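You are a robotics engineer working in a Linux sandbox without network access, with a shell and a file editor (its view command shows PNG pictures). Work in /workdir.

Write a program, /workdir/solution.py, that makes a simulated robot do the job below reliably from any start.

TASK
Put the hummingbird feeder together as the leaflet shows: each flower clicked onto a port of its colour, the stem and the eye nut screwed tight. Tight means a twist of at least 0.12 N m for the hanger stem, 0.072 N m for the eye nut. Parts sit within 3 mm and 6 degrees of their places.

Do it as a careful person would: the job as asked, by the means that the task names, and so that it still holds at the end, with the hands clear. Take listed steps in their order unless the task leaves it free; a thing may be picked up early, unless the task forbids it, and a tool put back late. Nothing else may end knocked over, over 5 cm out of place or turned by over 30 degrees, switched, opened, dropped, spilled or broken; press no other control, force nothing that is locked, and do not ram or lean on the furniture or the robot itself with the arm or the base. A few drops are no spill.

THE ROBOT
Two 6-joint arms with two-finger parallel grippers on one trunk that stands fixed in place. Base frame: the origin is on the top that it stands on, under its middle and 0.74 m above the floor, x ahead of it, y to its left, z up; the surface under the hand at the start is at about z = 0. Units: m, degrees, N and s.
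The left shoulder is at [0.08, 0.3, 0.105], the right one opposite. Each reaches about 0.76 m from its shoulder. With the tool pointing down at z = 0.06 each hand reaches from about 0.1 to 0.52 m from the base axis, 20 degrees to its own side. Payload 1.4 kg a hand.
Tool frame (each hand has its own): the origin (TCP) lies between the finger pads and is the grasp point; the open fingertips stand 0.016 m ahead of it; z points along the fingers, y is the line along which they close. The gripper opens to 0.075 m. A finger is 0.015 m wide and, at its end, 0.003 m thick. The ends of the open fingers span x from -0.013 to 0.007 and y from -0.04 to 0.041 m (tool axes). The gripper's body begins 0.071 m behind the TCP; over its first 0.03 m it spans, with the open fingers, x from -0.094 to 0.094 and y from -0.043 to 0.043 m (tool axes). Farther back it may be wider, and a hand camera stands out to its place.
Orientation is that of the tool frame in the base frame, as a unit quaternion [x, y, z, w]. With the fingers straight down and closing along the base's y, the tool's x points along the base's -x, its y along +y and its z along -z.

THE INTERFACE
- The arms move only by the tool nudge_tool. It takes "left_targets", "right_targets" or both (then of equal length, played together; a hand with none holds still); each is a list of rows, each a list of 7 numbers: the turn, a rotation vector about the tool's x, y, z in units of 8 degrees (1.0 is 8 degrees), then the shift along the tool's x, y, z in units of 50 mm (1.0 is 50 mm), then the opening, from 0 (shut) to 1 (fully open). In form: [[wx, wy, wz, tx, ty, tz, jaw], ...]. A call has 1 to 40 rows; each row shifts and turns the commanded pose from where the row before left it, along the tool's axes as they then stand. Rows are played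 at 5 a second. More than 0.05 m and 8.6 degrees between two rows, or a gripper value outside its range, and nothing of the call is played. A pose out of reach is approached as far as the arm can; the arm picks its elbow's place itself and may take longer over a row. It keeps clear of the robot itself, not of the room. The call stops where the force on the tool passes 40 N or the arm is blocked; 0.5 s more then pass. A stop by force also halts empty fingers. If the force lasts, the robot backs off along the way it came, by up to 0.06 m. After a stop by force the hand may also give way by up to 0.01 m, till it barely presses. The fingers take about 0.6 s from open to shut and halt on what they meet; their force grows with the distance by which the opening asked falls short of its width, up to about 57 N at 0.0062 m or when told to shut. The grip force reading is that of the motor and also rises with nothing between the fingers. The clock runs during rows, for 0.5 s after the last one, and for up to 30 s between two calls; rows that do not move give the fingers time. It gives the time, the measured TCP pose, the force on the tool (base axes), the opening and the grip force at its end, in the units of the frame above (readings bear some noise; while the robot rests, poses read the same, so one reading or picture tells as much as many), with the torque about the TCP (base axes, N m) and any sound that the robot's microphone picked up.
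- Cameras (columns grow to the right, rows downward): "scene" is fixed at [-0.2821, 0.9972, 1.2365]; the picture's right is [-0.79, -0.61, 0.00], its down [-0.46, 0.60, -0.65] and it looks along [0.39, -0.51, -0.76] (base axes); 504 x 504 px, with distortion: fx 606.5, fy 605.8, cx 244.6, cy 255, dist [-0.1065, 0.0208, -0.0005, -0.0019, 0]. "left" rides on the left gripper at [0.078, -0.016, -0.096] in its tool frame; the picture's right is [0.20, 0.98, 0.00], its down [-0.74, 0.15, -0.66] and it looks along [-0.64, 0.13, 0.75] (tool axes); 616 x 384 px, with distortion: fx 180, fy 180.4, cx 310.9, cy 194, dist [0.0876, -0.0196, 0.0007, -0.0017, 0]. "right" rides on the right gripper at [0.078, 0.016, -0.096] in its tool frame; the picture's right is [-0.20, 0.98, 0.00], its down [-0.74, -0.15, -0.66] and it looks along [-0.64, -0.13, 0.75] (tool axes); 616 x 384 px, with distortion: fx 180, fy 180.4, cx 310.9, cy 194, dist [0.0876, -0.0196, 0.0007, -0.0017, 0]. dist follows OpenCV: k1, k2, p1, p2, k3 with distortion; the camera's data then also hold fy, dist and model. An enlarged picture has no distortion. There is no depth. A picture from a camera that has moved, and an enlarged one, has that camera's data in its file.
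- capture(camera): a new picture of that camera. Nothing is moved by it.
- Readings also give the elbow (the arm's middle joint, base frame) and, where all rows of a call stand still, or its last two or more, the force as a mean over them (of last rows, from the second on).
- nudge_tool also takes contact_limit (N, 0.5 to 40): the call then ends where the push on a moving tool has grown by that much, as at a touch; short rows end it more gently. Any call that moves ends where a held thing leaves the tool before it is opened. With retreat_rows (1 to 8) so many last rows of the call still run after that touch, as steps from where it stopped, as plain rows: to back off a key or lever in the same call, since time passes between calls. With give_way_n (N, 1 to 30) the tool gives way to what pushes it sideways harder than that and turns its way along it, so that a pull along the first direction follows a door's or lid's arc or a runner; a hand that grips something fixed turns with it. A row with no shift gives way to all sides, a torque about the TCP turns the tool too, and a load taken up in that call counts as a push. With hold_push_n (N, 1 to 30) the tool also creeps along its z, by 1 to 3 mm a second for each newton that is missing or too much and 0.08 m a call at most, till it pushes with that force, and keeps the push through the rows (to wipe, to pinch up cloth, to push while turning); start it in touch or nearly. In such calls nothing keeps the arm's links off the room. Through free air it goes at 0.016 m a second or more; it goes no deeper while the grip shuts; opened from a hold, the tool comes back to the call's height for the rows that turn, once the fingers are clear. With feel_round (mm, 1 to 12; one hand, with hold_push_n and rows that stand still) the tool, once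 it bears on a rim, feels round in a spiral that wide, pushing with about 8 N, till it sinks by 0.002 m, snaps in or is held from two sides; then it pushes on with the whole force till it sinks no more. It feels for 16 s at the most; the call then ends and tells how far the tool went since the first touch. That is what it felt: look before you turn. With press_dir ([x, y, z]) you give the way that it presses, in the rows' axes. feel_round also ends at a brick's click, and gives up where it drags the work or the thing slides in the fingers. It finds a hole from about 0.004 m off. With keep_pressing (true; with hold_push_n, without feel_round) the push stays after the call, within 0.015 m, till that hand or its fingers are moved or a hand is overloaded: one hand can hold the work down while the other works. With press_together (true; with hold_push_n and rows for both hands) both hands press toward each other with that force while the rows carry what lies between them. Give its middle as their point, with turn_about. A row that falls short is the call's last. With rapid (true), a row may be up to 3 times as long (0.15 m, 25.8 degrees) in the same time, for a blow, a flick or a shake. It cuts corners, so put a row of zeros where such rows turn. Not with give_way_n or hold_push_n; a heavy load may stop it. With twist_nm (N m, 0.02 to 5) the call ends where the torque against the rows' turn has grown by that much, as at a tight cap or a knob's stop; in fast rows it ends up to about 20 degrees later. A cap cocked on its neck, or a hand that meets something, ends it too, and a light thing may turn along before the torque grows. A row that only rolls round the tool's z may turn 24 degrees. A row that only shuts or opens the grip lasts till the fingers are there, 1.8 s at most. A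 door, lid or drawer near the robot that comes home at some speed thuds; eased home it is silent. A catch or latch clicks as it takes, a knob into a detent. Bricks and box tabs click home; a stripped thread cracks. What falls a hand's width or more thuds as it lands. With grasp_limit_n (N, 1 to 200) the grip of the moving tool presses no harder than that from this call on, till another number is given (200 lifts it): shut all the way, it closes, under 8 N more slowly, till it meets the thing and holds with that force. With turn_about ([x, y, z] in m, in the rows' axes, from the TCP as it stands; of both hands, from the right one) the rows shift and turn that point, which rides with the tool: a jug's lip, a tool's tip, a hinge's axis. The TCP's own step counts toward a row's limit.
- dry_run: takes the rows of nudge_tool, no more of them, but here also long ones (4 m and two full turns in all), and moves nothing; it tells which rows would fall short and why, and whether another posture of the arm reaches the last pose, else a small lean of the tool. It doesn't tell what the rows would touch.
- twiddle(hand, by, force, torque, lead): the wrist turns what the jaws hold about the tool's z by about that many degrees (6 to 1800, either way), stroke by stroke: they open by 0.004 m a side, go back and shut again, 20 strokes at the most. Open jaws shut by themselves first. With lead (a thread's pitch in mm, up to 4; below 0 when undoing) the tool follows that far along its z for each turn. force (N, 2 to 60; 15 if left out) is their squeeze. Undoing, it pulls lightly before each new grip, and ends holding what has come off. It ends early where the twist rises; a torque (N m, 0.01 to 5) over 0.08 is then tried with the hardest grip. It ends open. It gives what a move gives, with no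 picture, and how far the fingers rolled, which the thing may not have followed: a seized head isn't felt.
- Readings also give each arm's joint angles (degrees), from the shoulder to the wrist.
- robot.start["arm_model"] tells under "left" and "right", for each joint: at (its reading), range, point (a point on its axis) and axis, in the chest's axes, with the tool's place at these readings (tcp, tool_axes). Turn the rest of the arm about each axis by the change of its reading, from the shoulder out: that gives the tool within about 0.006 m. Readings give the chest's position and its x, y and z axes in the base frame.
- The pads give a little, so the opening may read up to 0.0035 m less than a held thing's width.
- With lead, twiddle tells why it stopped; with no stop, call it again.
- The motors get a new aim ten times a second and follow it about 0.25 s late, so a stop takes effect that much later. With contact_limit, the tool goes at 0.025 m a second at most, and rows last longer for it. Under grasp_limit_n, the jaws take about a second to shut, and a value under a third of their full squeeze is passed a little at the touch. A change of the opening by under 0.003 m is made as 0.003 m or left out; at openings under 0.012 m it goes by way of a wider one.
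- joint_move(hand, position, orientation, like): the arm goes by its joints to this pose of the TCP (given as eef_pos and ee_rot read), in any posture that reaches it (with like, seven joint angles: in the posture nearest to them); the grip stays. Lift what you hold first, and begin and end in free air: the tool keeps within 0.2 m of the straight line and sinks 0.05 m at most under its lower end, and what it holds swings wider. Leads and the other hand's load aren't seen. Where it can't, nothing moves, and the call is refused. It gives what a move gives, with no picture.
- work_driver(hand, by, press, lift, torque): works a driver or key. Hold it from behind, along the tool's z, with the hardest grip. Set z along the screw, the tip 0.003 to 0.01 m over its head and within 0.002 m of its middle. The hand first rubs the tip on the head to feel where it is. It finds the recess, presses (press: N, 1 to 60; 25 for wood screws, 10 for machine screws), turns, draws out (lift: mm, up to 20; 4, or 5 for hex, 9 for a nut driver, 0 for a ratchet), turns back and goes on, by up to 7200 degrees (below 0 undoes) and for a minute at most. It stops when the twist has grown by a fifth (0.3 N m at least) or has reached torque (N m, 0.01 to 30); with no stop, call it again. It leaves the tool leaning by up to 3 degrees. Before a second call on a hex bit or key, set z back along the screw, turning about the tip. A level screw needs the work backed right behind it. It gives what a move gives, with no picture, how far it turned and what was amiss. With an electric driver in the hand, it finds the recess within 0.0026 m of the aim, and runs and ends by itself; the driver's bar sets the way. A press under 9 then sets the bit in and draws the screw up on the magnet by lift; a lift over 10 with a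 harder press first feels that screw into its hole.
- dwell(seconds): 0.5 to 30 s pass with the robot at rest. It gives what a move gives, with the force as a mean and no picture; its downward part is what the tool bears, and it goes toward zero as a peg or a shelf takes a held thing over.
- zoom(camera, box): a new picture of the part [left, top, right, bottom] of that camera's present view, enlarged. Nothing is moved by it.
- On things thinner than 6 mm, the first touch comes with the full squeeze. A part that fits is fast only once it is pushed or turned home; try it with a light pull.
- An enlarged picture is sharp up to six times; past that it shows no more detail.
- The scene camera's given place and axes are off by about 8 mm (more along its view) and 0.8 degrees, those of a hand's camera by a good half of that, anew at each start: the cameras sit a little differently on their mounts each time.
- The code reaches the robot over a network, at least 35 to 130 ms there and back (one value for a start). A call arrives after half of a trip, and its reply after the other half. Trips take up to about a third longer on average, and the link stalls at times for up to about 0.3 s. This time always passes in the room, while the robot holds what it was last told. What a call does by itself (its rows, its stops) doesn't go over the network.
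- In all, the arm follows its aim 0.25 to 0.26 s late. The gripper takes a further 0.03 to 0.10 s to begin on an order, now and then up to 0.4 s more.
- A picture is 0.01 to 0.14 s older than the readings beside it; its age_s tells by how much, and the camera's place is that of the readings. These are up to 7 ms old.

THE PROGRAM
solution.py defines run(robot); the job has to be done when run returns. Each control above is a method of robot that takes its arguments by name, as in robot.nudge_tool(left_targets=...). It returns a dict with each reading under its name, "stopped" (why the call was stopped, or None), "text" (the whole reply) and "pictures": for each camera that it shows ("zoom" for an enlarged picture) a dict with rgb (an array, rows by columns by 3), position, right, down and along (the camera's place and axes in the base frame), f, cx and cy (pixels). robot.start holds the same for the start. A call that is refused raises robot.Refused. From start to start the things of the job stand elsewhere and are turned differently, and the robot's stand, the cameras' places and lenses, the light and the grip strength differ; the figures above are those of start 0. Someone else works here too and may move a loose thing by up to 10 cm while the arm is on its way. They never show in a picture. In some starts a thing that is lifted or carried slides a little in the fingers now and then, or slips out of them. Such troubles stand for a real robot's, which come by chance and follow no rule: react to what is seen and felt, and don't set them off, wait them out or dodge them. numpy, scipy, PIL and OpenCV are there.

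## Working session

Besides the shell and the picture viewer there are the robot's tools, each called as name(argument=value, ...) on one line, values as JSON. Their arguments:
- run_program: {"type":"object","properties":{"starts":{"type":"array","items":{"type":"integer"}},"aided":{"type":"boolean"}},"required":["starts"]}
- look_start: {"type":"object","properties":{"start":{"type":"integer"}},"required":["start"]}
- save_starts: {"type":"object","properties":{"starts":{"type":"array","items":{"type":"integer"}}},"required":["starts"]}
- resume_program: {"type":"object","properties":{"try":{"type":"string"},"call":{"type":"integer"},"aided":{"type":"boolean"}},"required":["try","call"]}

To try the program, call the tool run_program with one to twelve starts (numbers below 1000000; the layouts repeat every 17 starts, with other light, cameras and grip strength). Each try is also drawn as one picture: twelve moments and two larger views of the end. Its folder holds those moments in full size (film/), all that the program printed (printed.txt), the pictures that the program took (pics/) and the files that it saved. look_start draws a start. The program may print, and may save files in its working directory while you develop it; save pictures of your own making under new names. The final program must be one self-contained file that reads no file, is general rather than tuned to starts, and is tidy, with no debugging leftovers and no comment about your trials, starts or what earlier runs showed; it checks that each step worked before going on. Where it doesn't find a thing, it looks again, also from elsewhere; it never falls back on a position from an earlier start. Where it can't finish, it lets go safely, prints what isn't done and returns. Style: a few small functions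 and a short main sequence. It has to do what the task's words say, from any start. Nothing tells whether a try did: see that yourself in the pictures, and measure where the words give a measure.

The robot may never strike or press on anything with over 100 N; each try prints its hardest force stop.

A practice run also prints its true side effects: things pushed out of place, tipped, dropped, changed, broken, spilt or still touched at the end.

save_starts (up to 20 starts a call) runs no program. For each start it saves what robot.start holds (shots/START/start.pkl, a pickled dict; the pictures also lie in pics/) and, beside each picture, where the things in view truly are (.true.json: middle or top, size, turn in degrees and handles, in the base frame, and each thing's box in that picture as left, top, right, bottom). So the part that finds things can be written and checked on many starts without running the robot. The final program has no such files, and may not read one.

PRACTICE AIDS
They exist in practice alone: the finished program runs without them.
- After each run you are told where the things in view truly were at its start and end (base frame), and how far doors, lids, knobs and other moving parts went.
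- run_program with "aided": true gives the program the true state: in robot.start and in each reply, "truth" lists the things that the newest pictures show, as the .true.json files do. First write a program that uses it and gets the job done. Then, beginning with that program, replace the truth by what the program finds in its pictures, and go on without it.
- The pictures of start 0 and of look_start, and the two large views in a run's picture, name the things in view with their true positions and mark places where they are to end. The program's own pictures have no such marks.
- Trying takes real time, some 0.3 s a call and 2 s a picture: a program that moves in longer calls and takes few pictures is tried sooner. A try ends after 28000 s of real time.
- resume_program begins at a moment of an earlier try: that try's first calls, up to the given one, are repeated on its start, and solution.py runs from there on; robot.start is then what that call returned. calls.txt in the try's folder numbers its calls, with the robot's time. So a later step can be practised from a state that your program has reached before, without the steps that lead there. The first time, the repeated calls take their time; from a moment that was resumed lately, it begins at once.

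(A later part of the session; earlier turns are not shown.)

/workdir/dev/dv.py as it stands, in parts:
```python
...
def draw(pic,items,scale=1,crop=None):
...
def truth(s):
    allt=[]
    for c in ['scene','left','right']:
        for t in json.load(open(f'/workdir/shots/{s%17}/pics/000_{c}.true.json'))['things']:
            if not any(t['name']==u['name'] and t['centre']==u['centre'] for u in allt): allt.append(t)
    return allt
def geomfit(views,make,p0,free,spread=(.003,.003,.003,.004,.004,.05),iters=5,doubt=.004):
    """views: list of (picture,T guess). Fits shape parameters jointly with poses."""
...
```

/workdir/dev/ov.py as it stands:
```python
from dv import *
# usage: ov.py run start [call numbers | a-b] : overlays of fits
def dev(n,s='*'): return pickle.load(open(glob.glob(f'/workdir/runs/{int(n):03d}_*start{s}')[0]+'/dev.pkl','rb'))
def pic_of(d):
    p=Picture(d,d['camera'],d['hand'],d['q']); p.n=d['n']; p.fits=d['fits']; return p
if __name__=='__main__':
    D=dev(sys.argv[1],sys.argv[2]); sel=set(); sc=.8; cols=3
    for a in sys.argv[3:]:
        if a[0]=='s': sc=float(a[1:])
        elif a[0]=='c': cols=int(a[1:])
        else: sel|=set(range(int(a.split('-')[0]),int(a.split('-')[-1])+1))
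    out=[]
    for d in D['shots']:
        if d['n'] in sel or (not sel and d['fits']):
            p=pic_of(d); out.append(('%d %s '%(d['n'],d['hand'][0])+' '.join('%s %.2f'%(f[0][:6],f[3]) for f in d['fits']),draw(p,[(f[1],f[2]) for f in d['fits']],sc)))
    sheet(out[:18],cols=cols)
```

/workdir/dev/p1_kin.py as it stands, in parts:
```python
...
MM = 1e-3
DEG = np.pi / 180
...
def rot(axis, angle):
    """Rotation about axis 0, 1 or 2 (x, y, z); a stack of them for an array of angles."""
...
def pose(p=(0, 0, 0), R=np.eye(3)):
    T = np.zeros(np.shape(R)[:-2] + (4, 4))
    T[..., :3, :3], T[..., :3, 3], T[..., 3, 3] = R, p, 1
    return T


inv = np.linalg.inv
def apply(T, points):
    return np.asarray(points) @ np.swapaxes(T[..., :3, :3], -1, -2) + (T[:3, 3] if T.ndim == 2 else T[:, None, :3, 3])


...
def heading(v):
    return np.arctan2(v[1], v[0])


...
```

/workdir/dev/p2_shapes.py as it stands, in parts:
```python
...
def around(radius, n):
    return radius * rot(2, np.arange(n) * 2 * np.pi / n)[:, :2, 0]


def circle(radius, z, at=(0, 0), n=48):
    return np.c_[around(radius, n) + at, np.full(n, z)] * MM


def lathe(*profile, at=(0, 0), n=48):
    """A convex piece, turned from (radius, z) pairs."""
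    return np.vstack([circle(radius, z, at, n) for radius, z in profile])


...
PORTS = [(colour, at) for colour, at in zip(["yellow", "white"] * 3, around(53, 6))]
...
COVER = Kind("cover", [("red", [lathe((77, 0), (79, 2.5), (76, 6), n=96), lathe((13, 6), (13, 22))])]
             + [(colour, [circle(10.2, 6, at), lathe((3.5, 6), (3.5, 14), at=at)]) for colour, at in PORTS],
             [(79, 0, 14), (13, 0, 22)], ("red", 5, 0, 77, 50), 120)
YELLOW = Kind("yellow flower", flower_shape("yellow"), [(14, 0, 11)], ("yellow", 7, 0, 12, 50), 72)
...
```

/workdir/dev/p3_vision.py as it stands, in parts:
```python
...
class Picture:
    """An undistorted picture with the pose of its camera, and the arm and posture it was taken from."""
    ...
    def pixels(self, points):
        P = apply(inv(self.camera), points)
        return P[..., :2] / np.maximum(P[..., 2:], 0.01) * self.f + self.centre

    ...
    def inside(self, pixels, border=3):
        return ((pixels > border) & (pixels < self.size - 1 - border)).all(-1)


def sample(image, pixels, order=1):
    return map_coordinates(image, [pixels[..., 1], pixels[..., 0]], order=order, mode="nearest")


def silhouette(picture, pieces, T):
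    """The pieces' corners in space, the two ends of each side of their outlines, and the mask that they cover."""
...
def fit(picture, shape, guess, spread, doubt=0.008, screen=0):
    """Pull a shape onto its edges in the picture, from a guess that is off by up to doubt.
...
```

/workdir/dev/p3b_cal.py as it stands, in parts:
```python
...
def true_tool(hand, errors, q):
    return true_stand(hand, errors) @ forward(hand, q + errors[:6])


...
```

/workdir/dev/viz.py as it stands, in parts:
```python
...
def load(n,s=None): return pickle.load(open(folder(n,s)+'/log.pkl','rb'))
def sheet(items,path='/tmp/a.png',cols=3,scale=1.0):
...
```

View /tmp/a.png

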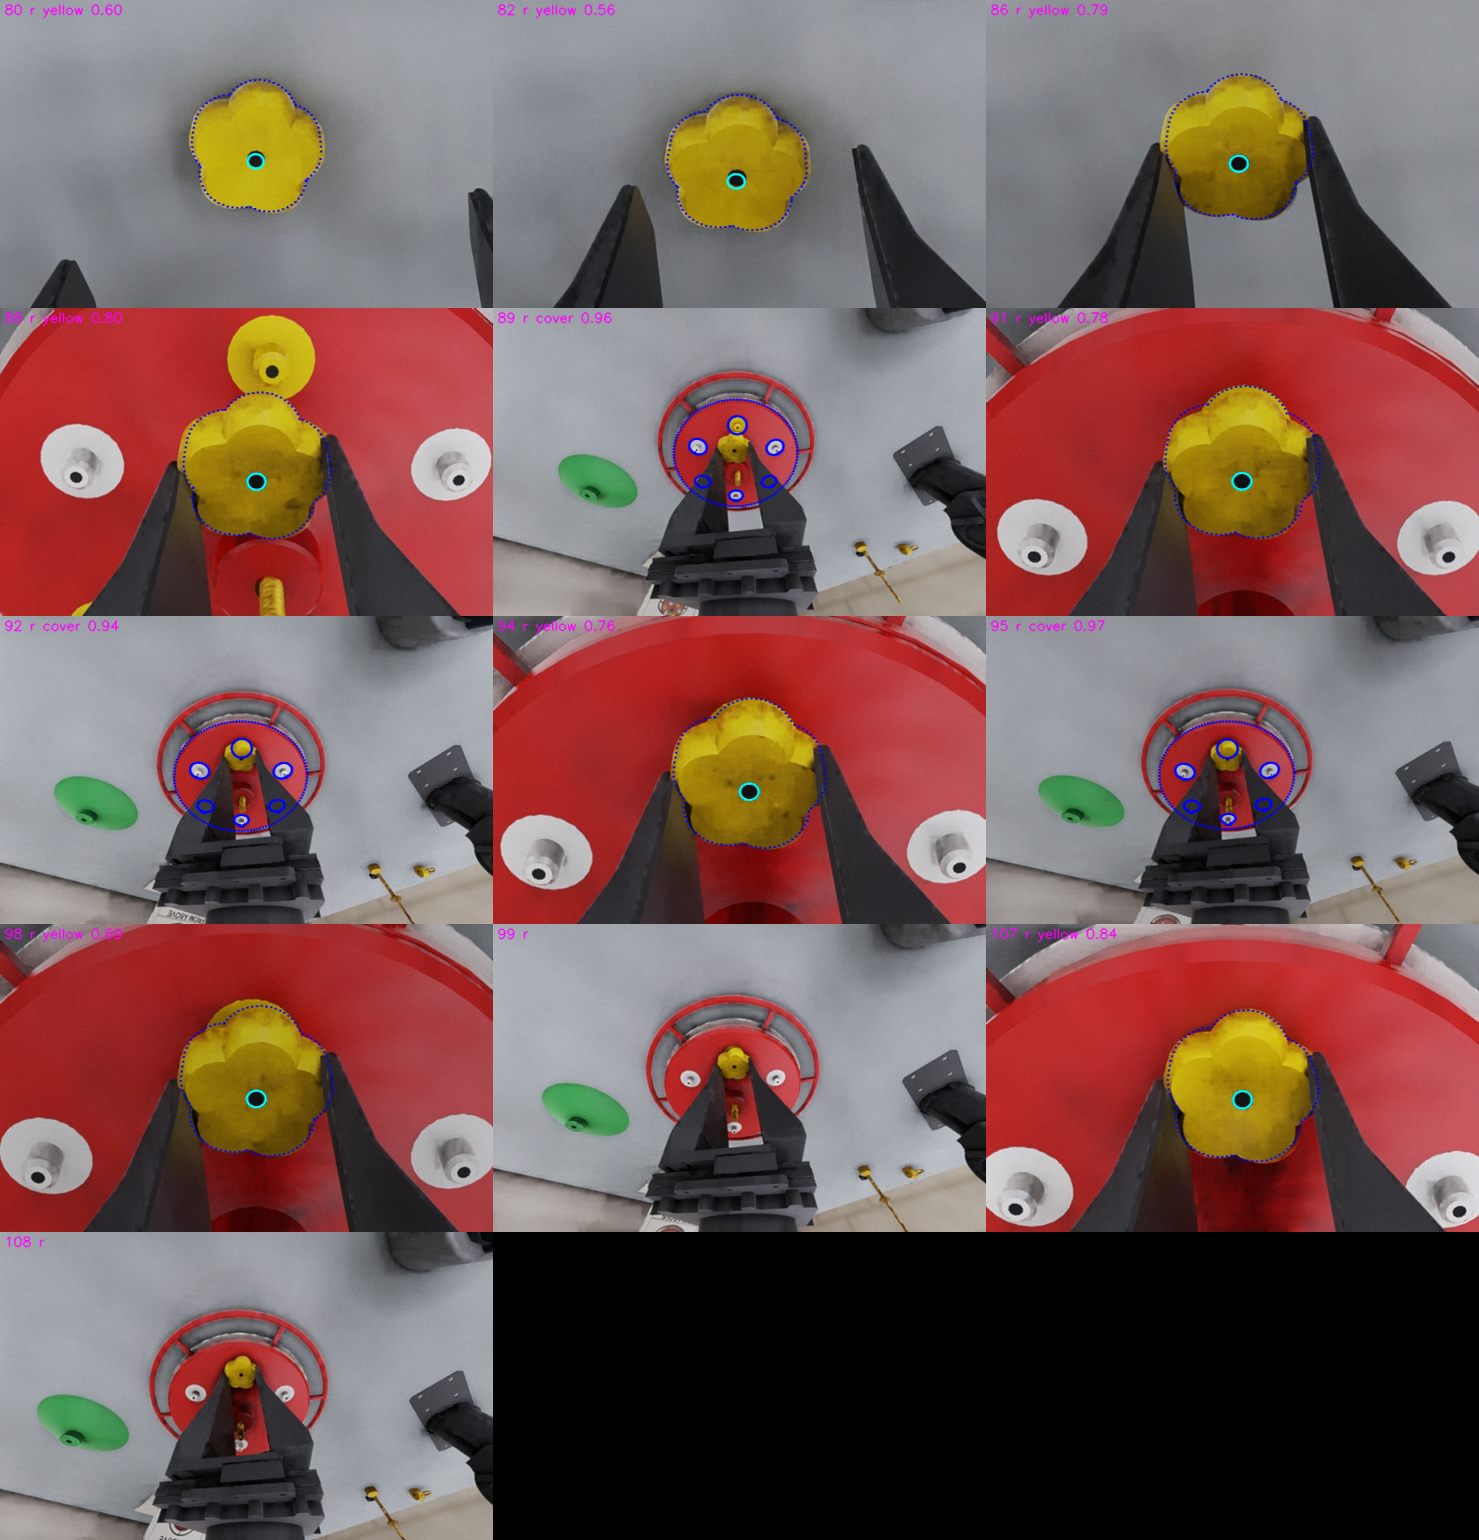

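```bash
cd /workdir/dev; cat > t15.py <<'E'
from ov import *
D=dev(14,12); S={d['n']:d for d in D['shots']}
out=[(n,cv2.resize(S[n]['rgb'][80:310,190:440],None,fx=2.2,fy=2.2,interpolation=cv2.INTER_CUBIC)) for n in (80,82,86,88,94,107)]
sheet(out)
E
python3 t15.py; cat g6.py | head -30
```

```text
from dv import *
pics={k:Picture(d,c) for k,(t,d,c) in pickle.load(open('pics4.pkl','rb')).items()}; tr=truth(12)
out=[]
V=[]
for t in tr:
    if t['name']=='yellow feeding flower':
        for k,pic in pics.items():
            u=pic.pixels(np.array(t['centre']))
            if pic.inside(u,70) and pic.f>450 and sample(pic.shade['yellow'],u[None]+[8,8])[0]>60:
                best=max((fit(pic,flower_outline('yellow'),pose([*t['centre'][:2],0],rot(2,a*DEG)),(.01,.01,.005,.005,.005,.3))+(a,) for a in range(0,72,12)),key=lambda r:r[2])
                print(k,pic.f,t['yaw'],wrapped(heading(best[0][:,0])/DEG-t['yaw'],72),best[2]); V.append((pic,pose(best[0][:3,3]*[1,1,0],rot(2,heading(best[0][:,0])))))
p,Ts=geomfit(V,lambda p:flower_outline('yellow',p),dict(R=7.6,r=6.9,c=1.2,h=11,dot=1.7),['R','r','c','dot'],(.003,.003,.001,.004,.004,.05))
sheet([('',draw(pic,[(flower_outline('yellow',p),T)],3,(400,400))) for (pic,_),T in zip(V,Ts)][:8],cols=4)
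```

View /tmp/a.png

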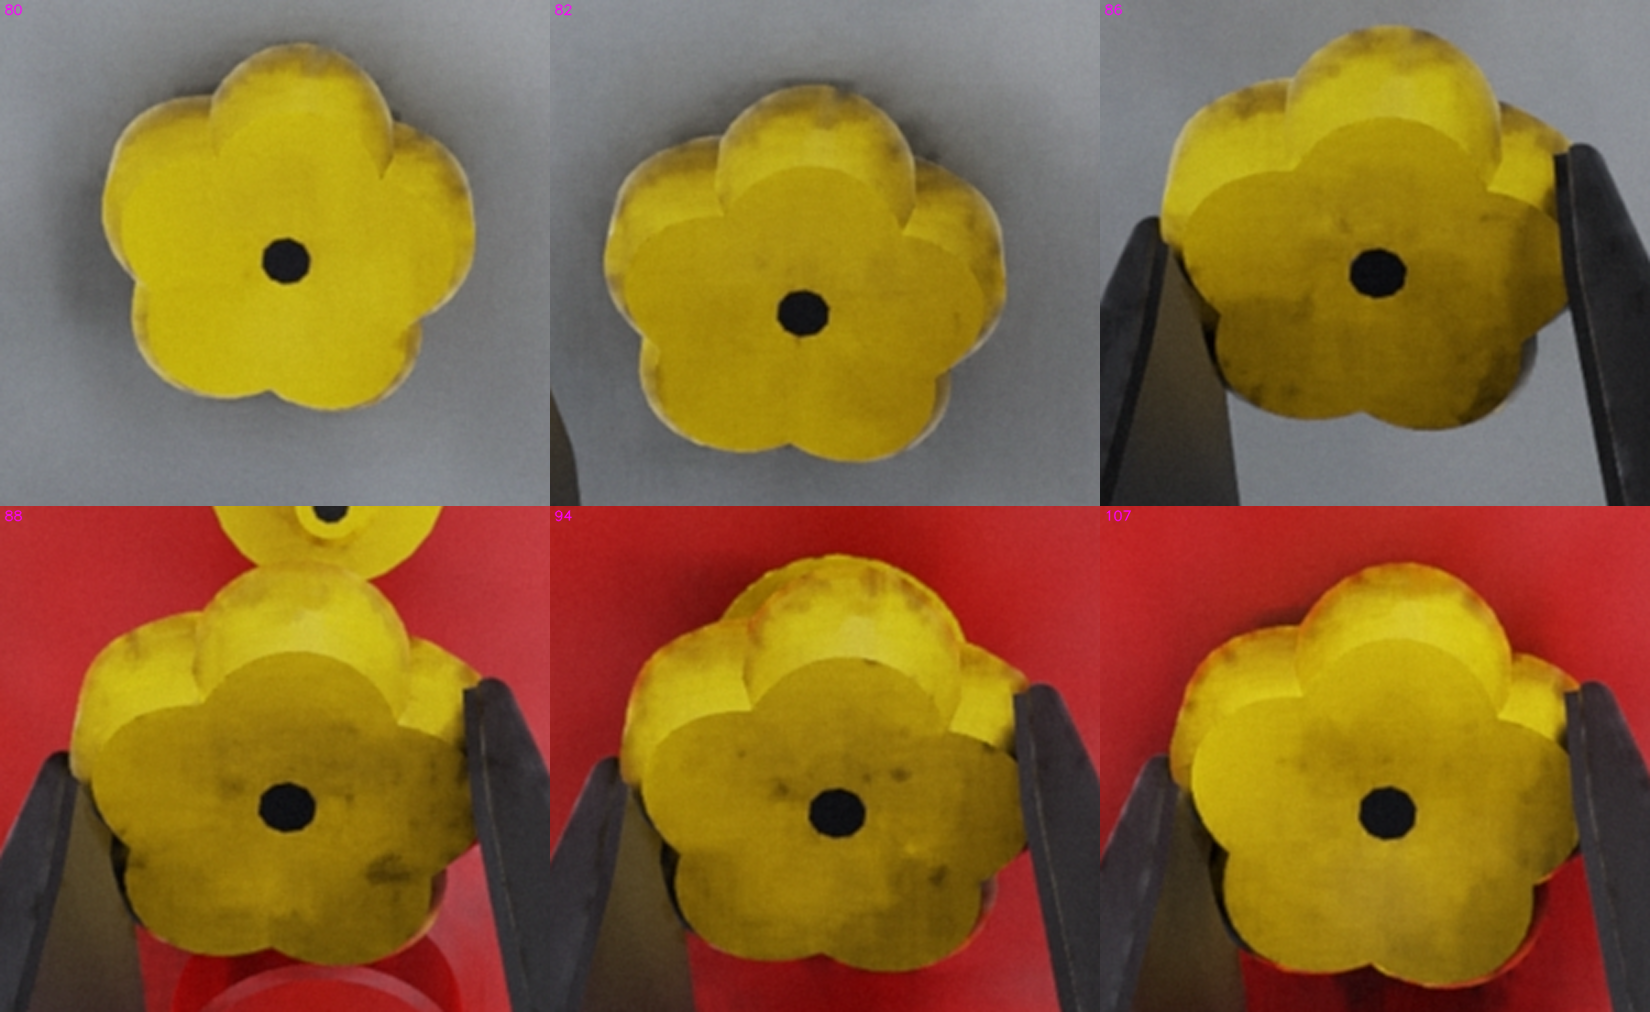

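```bash
cd /workdir/dev; cat > g8.py <<'E'
from ov import *
D=dev(14,12); V=[(pic_of(d),d['fits'][0][2]) for d in D['shots'] if d['n'] in (80,82)]
V=[(p,pose(T[:3,3]-[0,0,.002],rot(2,heading(T[:,0])))) for p,T in V]
pics={k:Picture(d,c) for k,(t,d,c) in pickle.load(open('pics4.pkl','rb')).items()}; tr=truth(12)
for t in tr:
    if t['name']=='yellow feeding flower':
        for k,pic in pics.items():
            u=pic.pixels(np.array(t['centre']))
            if pic.inside(u,70) and pic.f>450 and sample(pic.shade['yellow'],u[None]+[8,8])[0]>60:
                T,_,s=fit(pic,YELLOW.shape,pose([*t['centre'][:2],0],rot(2,(t['yaw']-18)*DEG)),(.01,.01,.001,.005,.005,.1)); print(k,pic.f,s)
                V.append((pic,pose(T[:3,3]*[1,1,0],rot(2,heading(T[:,0])))))
def make(p):
    return [("yellow",[lathe((p['b'],0),(p['b2'],2.5),(p['r'],5.5),(p['t2'],8.5),(p['t'],11),at=at,n=24) for at in around(p['R'],5)]),("black",[circle(p['dot'],11)])]
p,Ts=geomfit(V,make,dict(R=6,b=6.2,b2=7.8,r=8.3,t2=7.8,t=6.2,dot=1.7),['R','b','b2','r','t2','t','dot'],(.003,.003,.001,.004,.004,.05))
sheet([('',draw(pic,[(make(p),T)],2,(400,400))) for (pic,_),T in zip(V,Ts)][:8],cols=4)
E
python3 g8.py
```

```text
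42 733.8 0.7142857142857143
45 823.6 0.6615384615384615
48 823.1 0.6865671641791045
128 548.1 0.9047619047619048
131 548.1 0.8852459016393442
137 548.1 0.875
128 548.1 0.9032258064516129
137 548.1 0.8870967741935484
n 872 med 0.272 {'R': 7.31, 'b': 2.19, 'b2': 6.65, 'r': 7.61, 't2': 7.65, 't': 7.35, 'dot': 1.93} dz [-0.23 -0.08  0.47  2.46  0.85 -0.15 -0.39 -0.67 -0.33 -0.48]
```

View /tmp/a.png

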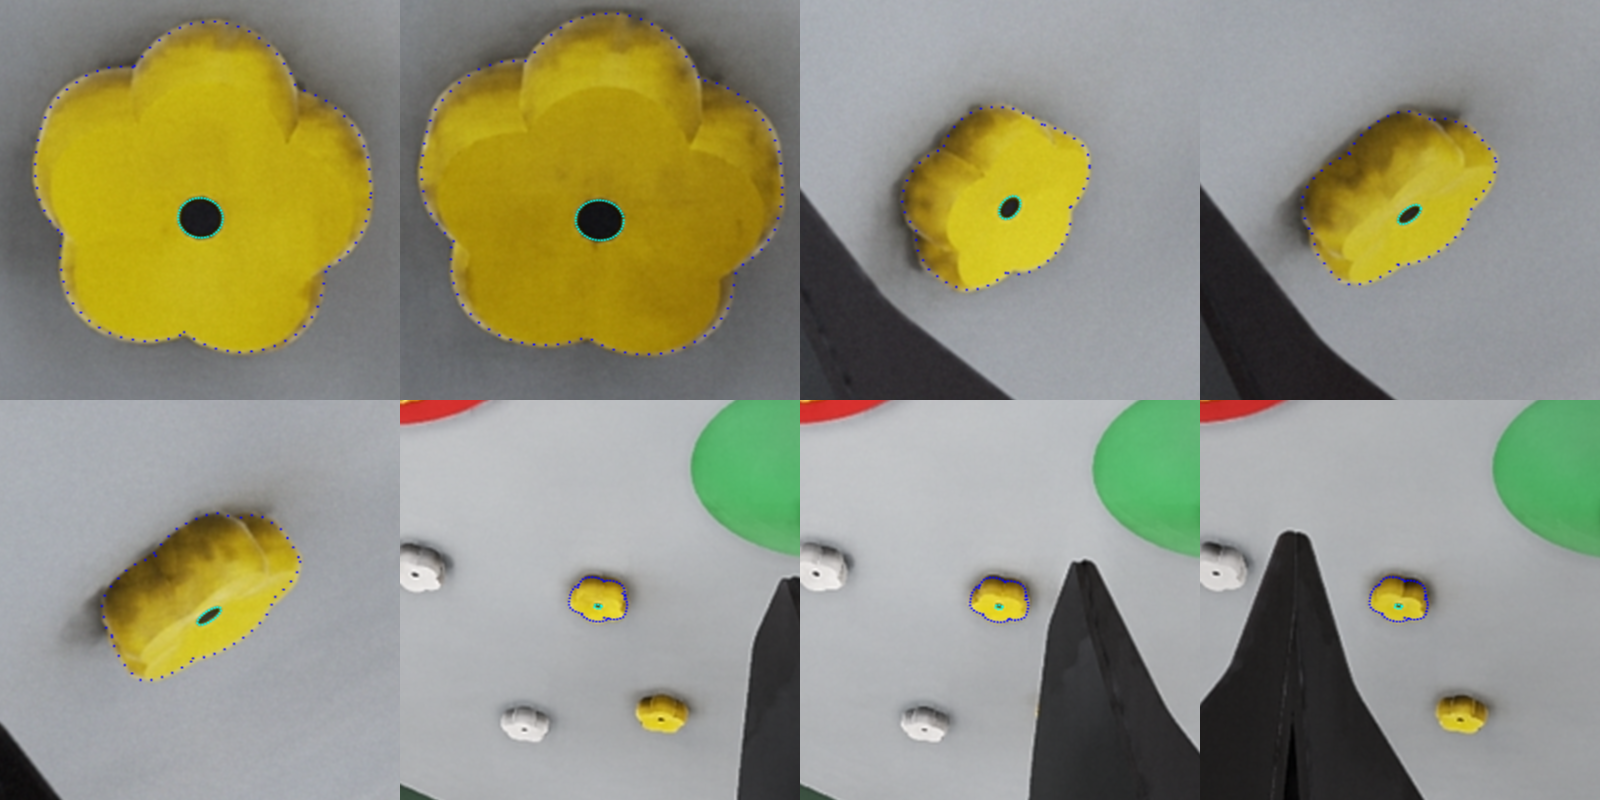

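```bash
cd /workdir/dev; cat > g9.py <<'E'
from ov import *
D=dev(14,12); S={d['n']:pic_of(d) for d in D['shots']}
C0=S[95].fits[0][2]; F0=S[107].fits[0][2]
sc=silhouette(S[108],YELLOW.shape[0][1],F0)[2]
C,cov,s=fit(S[108],COVER.shape,C0,(.01,.01,.005,.02,.02,.1),.006,sc); print('cover',C[:3,3]*1e3,s,C[:3,2])
C2,cov,s=fit(S[107],COVER.shape,C,(.01,.01,.005,.02,.02,.1),.002,silhouette(S[107],YELLOW.shape[0][1],F0)[2]); print('cover zoom',C2[:3,3]*1e3,s,C2[:3,2])
at=min((at for c,at in PORTS),key=lambda at:np.linalg.norm(apply(C,np.r_[at,6]*MM)-F0[:3,3]))
def make(p):
    return [("yellow",[lathe((p['b'],0),(p['b2'],2.5),(p['r'],5.5),(p['t2'],8.5),(p['t'],11),at=at,n=24) for at in around(p['R'],5)]),("black",[circle(p['dot'],11)])]
for C in (C,C2):
  G=pose(apply(C,np.r_[at,6]*MM),C[:3,:3]@rot(2,heading((inv(C)@F0)[:,0]))); print('port',G[:3,3]*1e3)
  for p in (dict(R=7.31,b=2.19,b2=6.65,r=7.61,t2=7.65,t=7.35,dot=1.9),dict(R=7.2,b=5,b2=6.6,r=7.1,t2=7.1,t=6.8,dot=1.8)):
    T,_,s=fit(S[107],make(p),G,(.005,.005,.005,.003,.003,.2),.002); print((T-G)[:3,3]*1e3,s)
  T,_,s=fit(S[107],make(p)[1:],G,(.005,.005,.0001,.003,.003,.2),.002); print('dot',(T-G)[:3,3]*1e3,s)
tool=true_tool('right',D['errors']['right'],S[107].q); print('grip',(inv(tool)@T)[:3,3]*1e3)
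sheet([('',draw(S[107],[(make(p),G),(COVER.shape,C)],2))],cols=1)
E
python3 g9.py
```

```text
cover [247.88  -0.79  39.59] 0.9601990049751243 [-0.   -0.01  1.  ]
cover zoom [247.62  -0.74  39.88] 0.9663865546218487 [0.   0.01 1.  ]
port [208.43 -36.23  45.31]
[-1.14 -0.75  1.67] 0.8620689655172413
[-2.17 -1.75  4.79] 0.8782608695652174
dot [-0.4  -0.03  0.01] 1.0
port [208.05 -35.97  46.07]
[-0.72 -1.07  0.78] 0.8706896551724138
[-1.75 -2.08  3.89] 0.8879310344827587
dot [-0.31 -0.68  0.01] 1.0
grip [ 0.93 -0.7  20.08]
```

View /tmp/a.png

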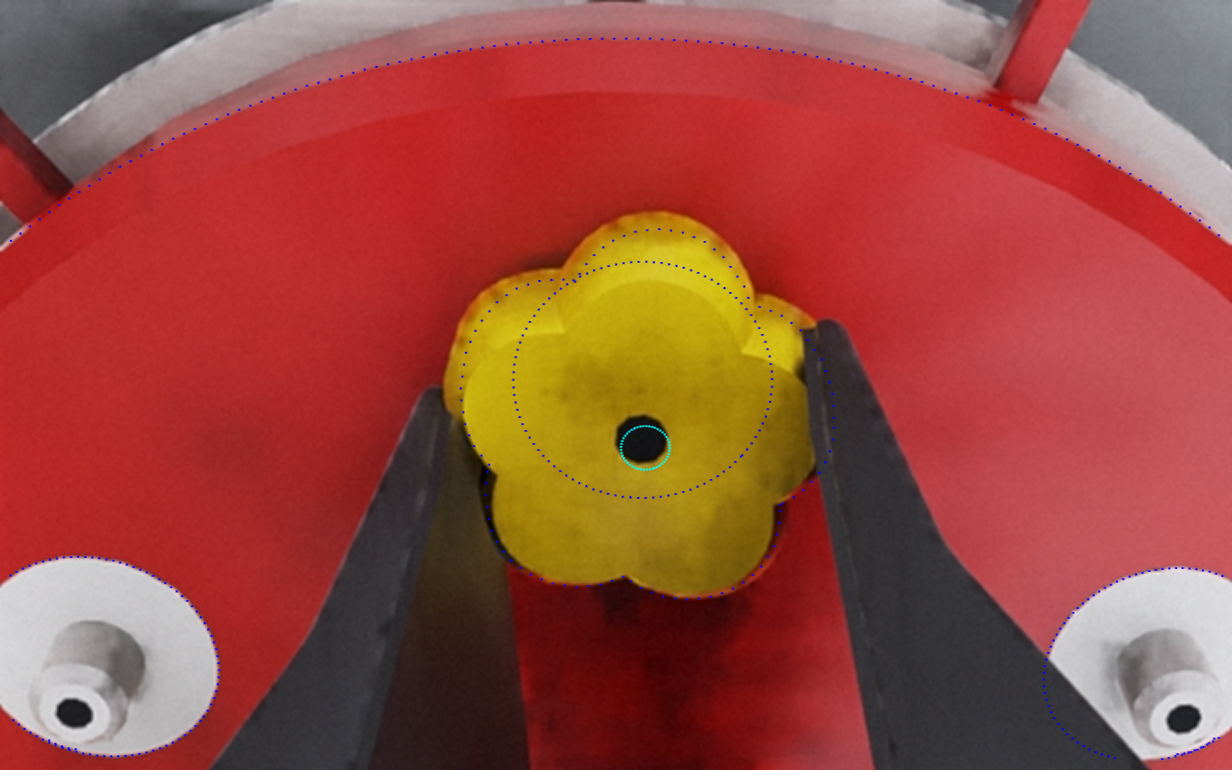

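```bash
cd /workdir/dev; cat > g10.py <<'E'
from ov import *
def hand_pieces(width):
    sections=[[(x,y,z) for x in xs for y in ys] for z,xs,ys in ((16.5,(-5,7.5),(-.5,3.5)),(-24,(-18,8),(-.5,12)),(-58,(-85,9),(-.5,27)))]
    S=np.array(sections)*MM+(0,width/2,0)
    carriage=np.array([(x,y,z) for x in (-95,10) for y in (-55,55) for z in (-56,-90)])*MM
    return [np.vstack(S[k:k+2])*(1,s,1) for k in (0,1) for s in (1,-1)]+[carriage]
out=[]
for run,n,w in ((14,99,.026),(14,107,.026),(11,67,.0267),(11,58,.075),(9,37,.075),(9,48,.0048)):
    D=dev(run,12); p=[pic_of(d) for d in D['shots'] if d['n']==n][0]
    tool=true_tool(p.hand,D['errors'][p.hand],p.q)
    out.append((n,draw(p,[([('red',hand_pieces(w))],tool)],1.2)))
sheet(out,cols=2)
E
python3 g10.py
```

```text
(no output)
```

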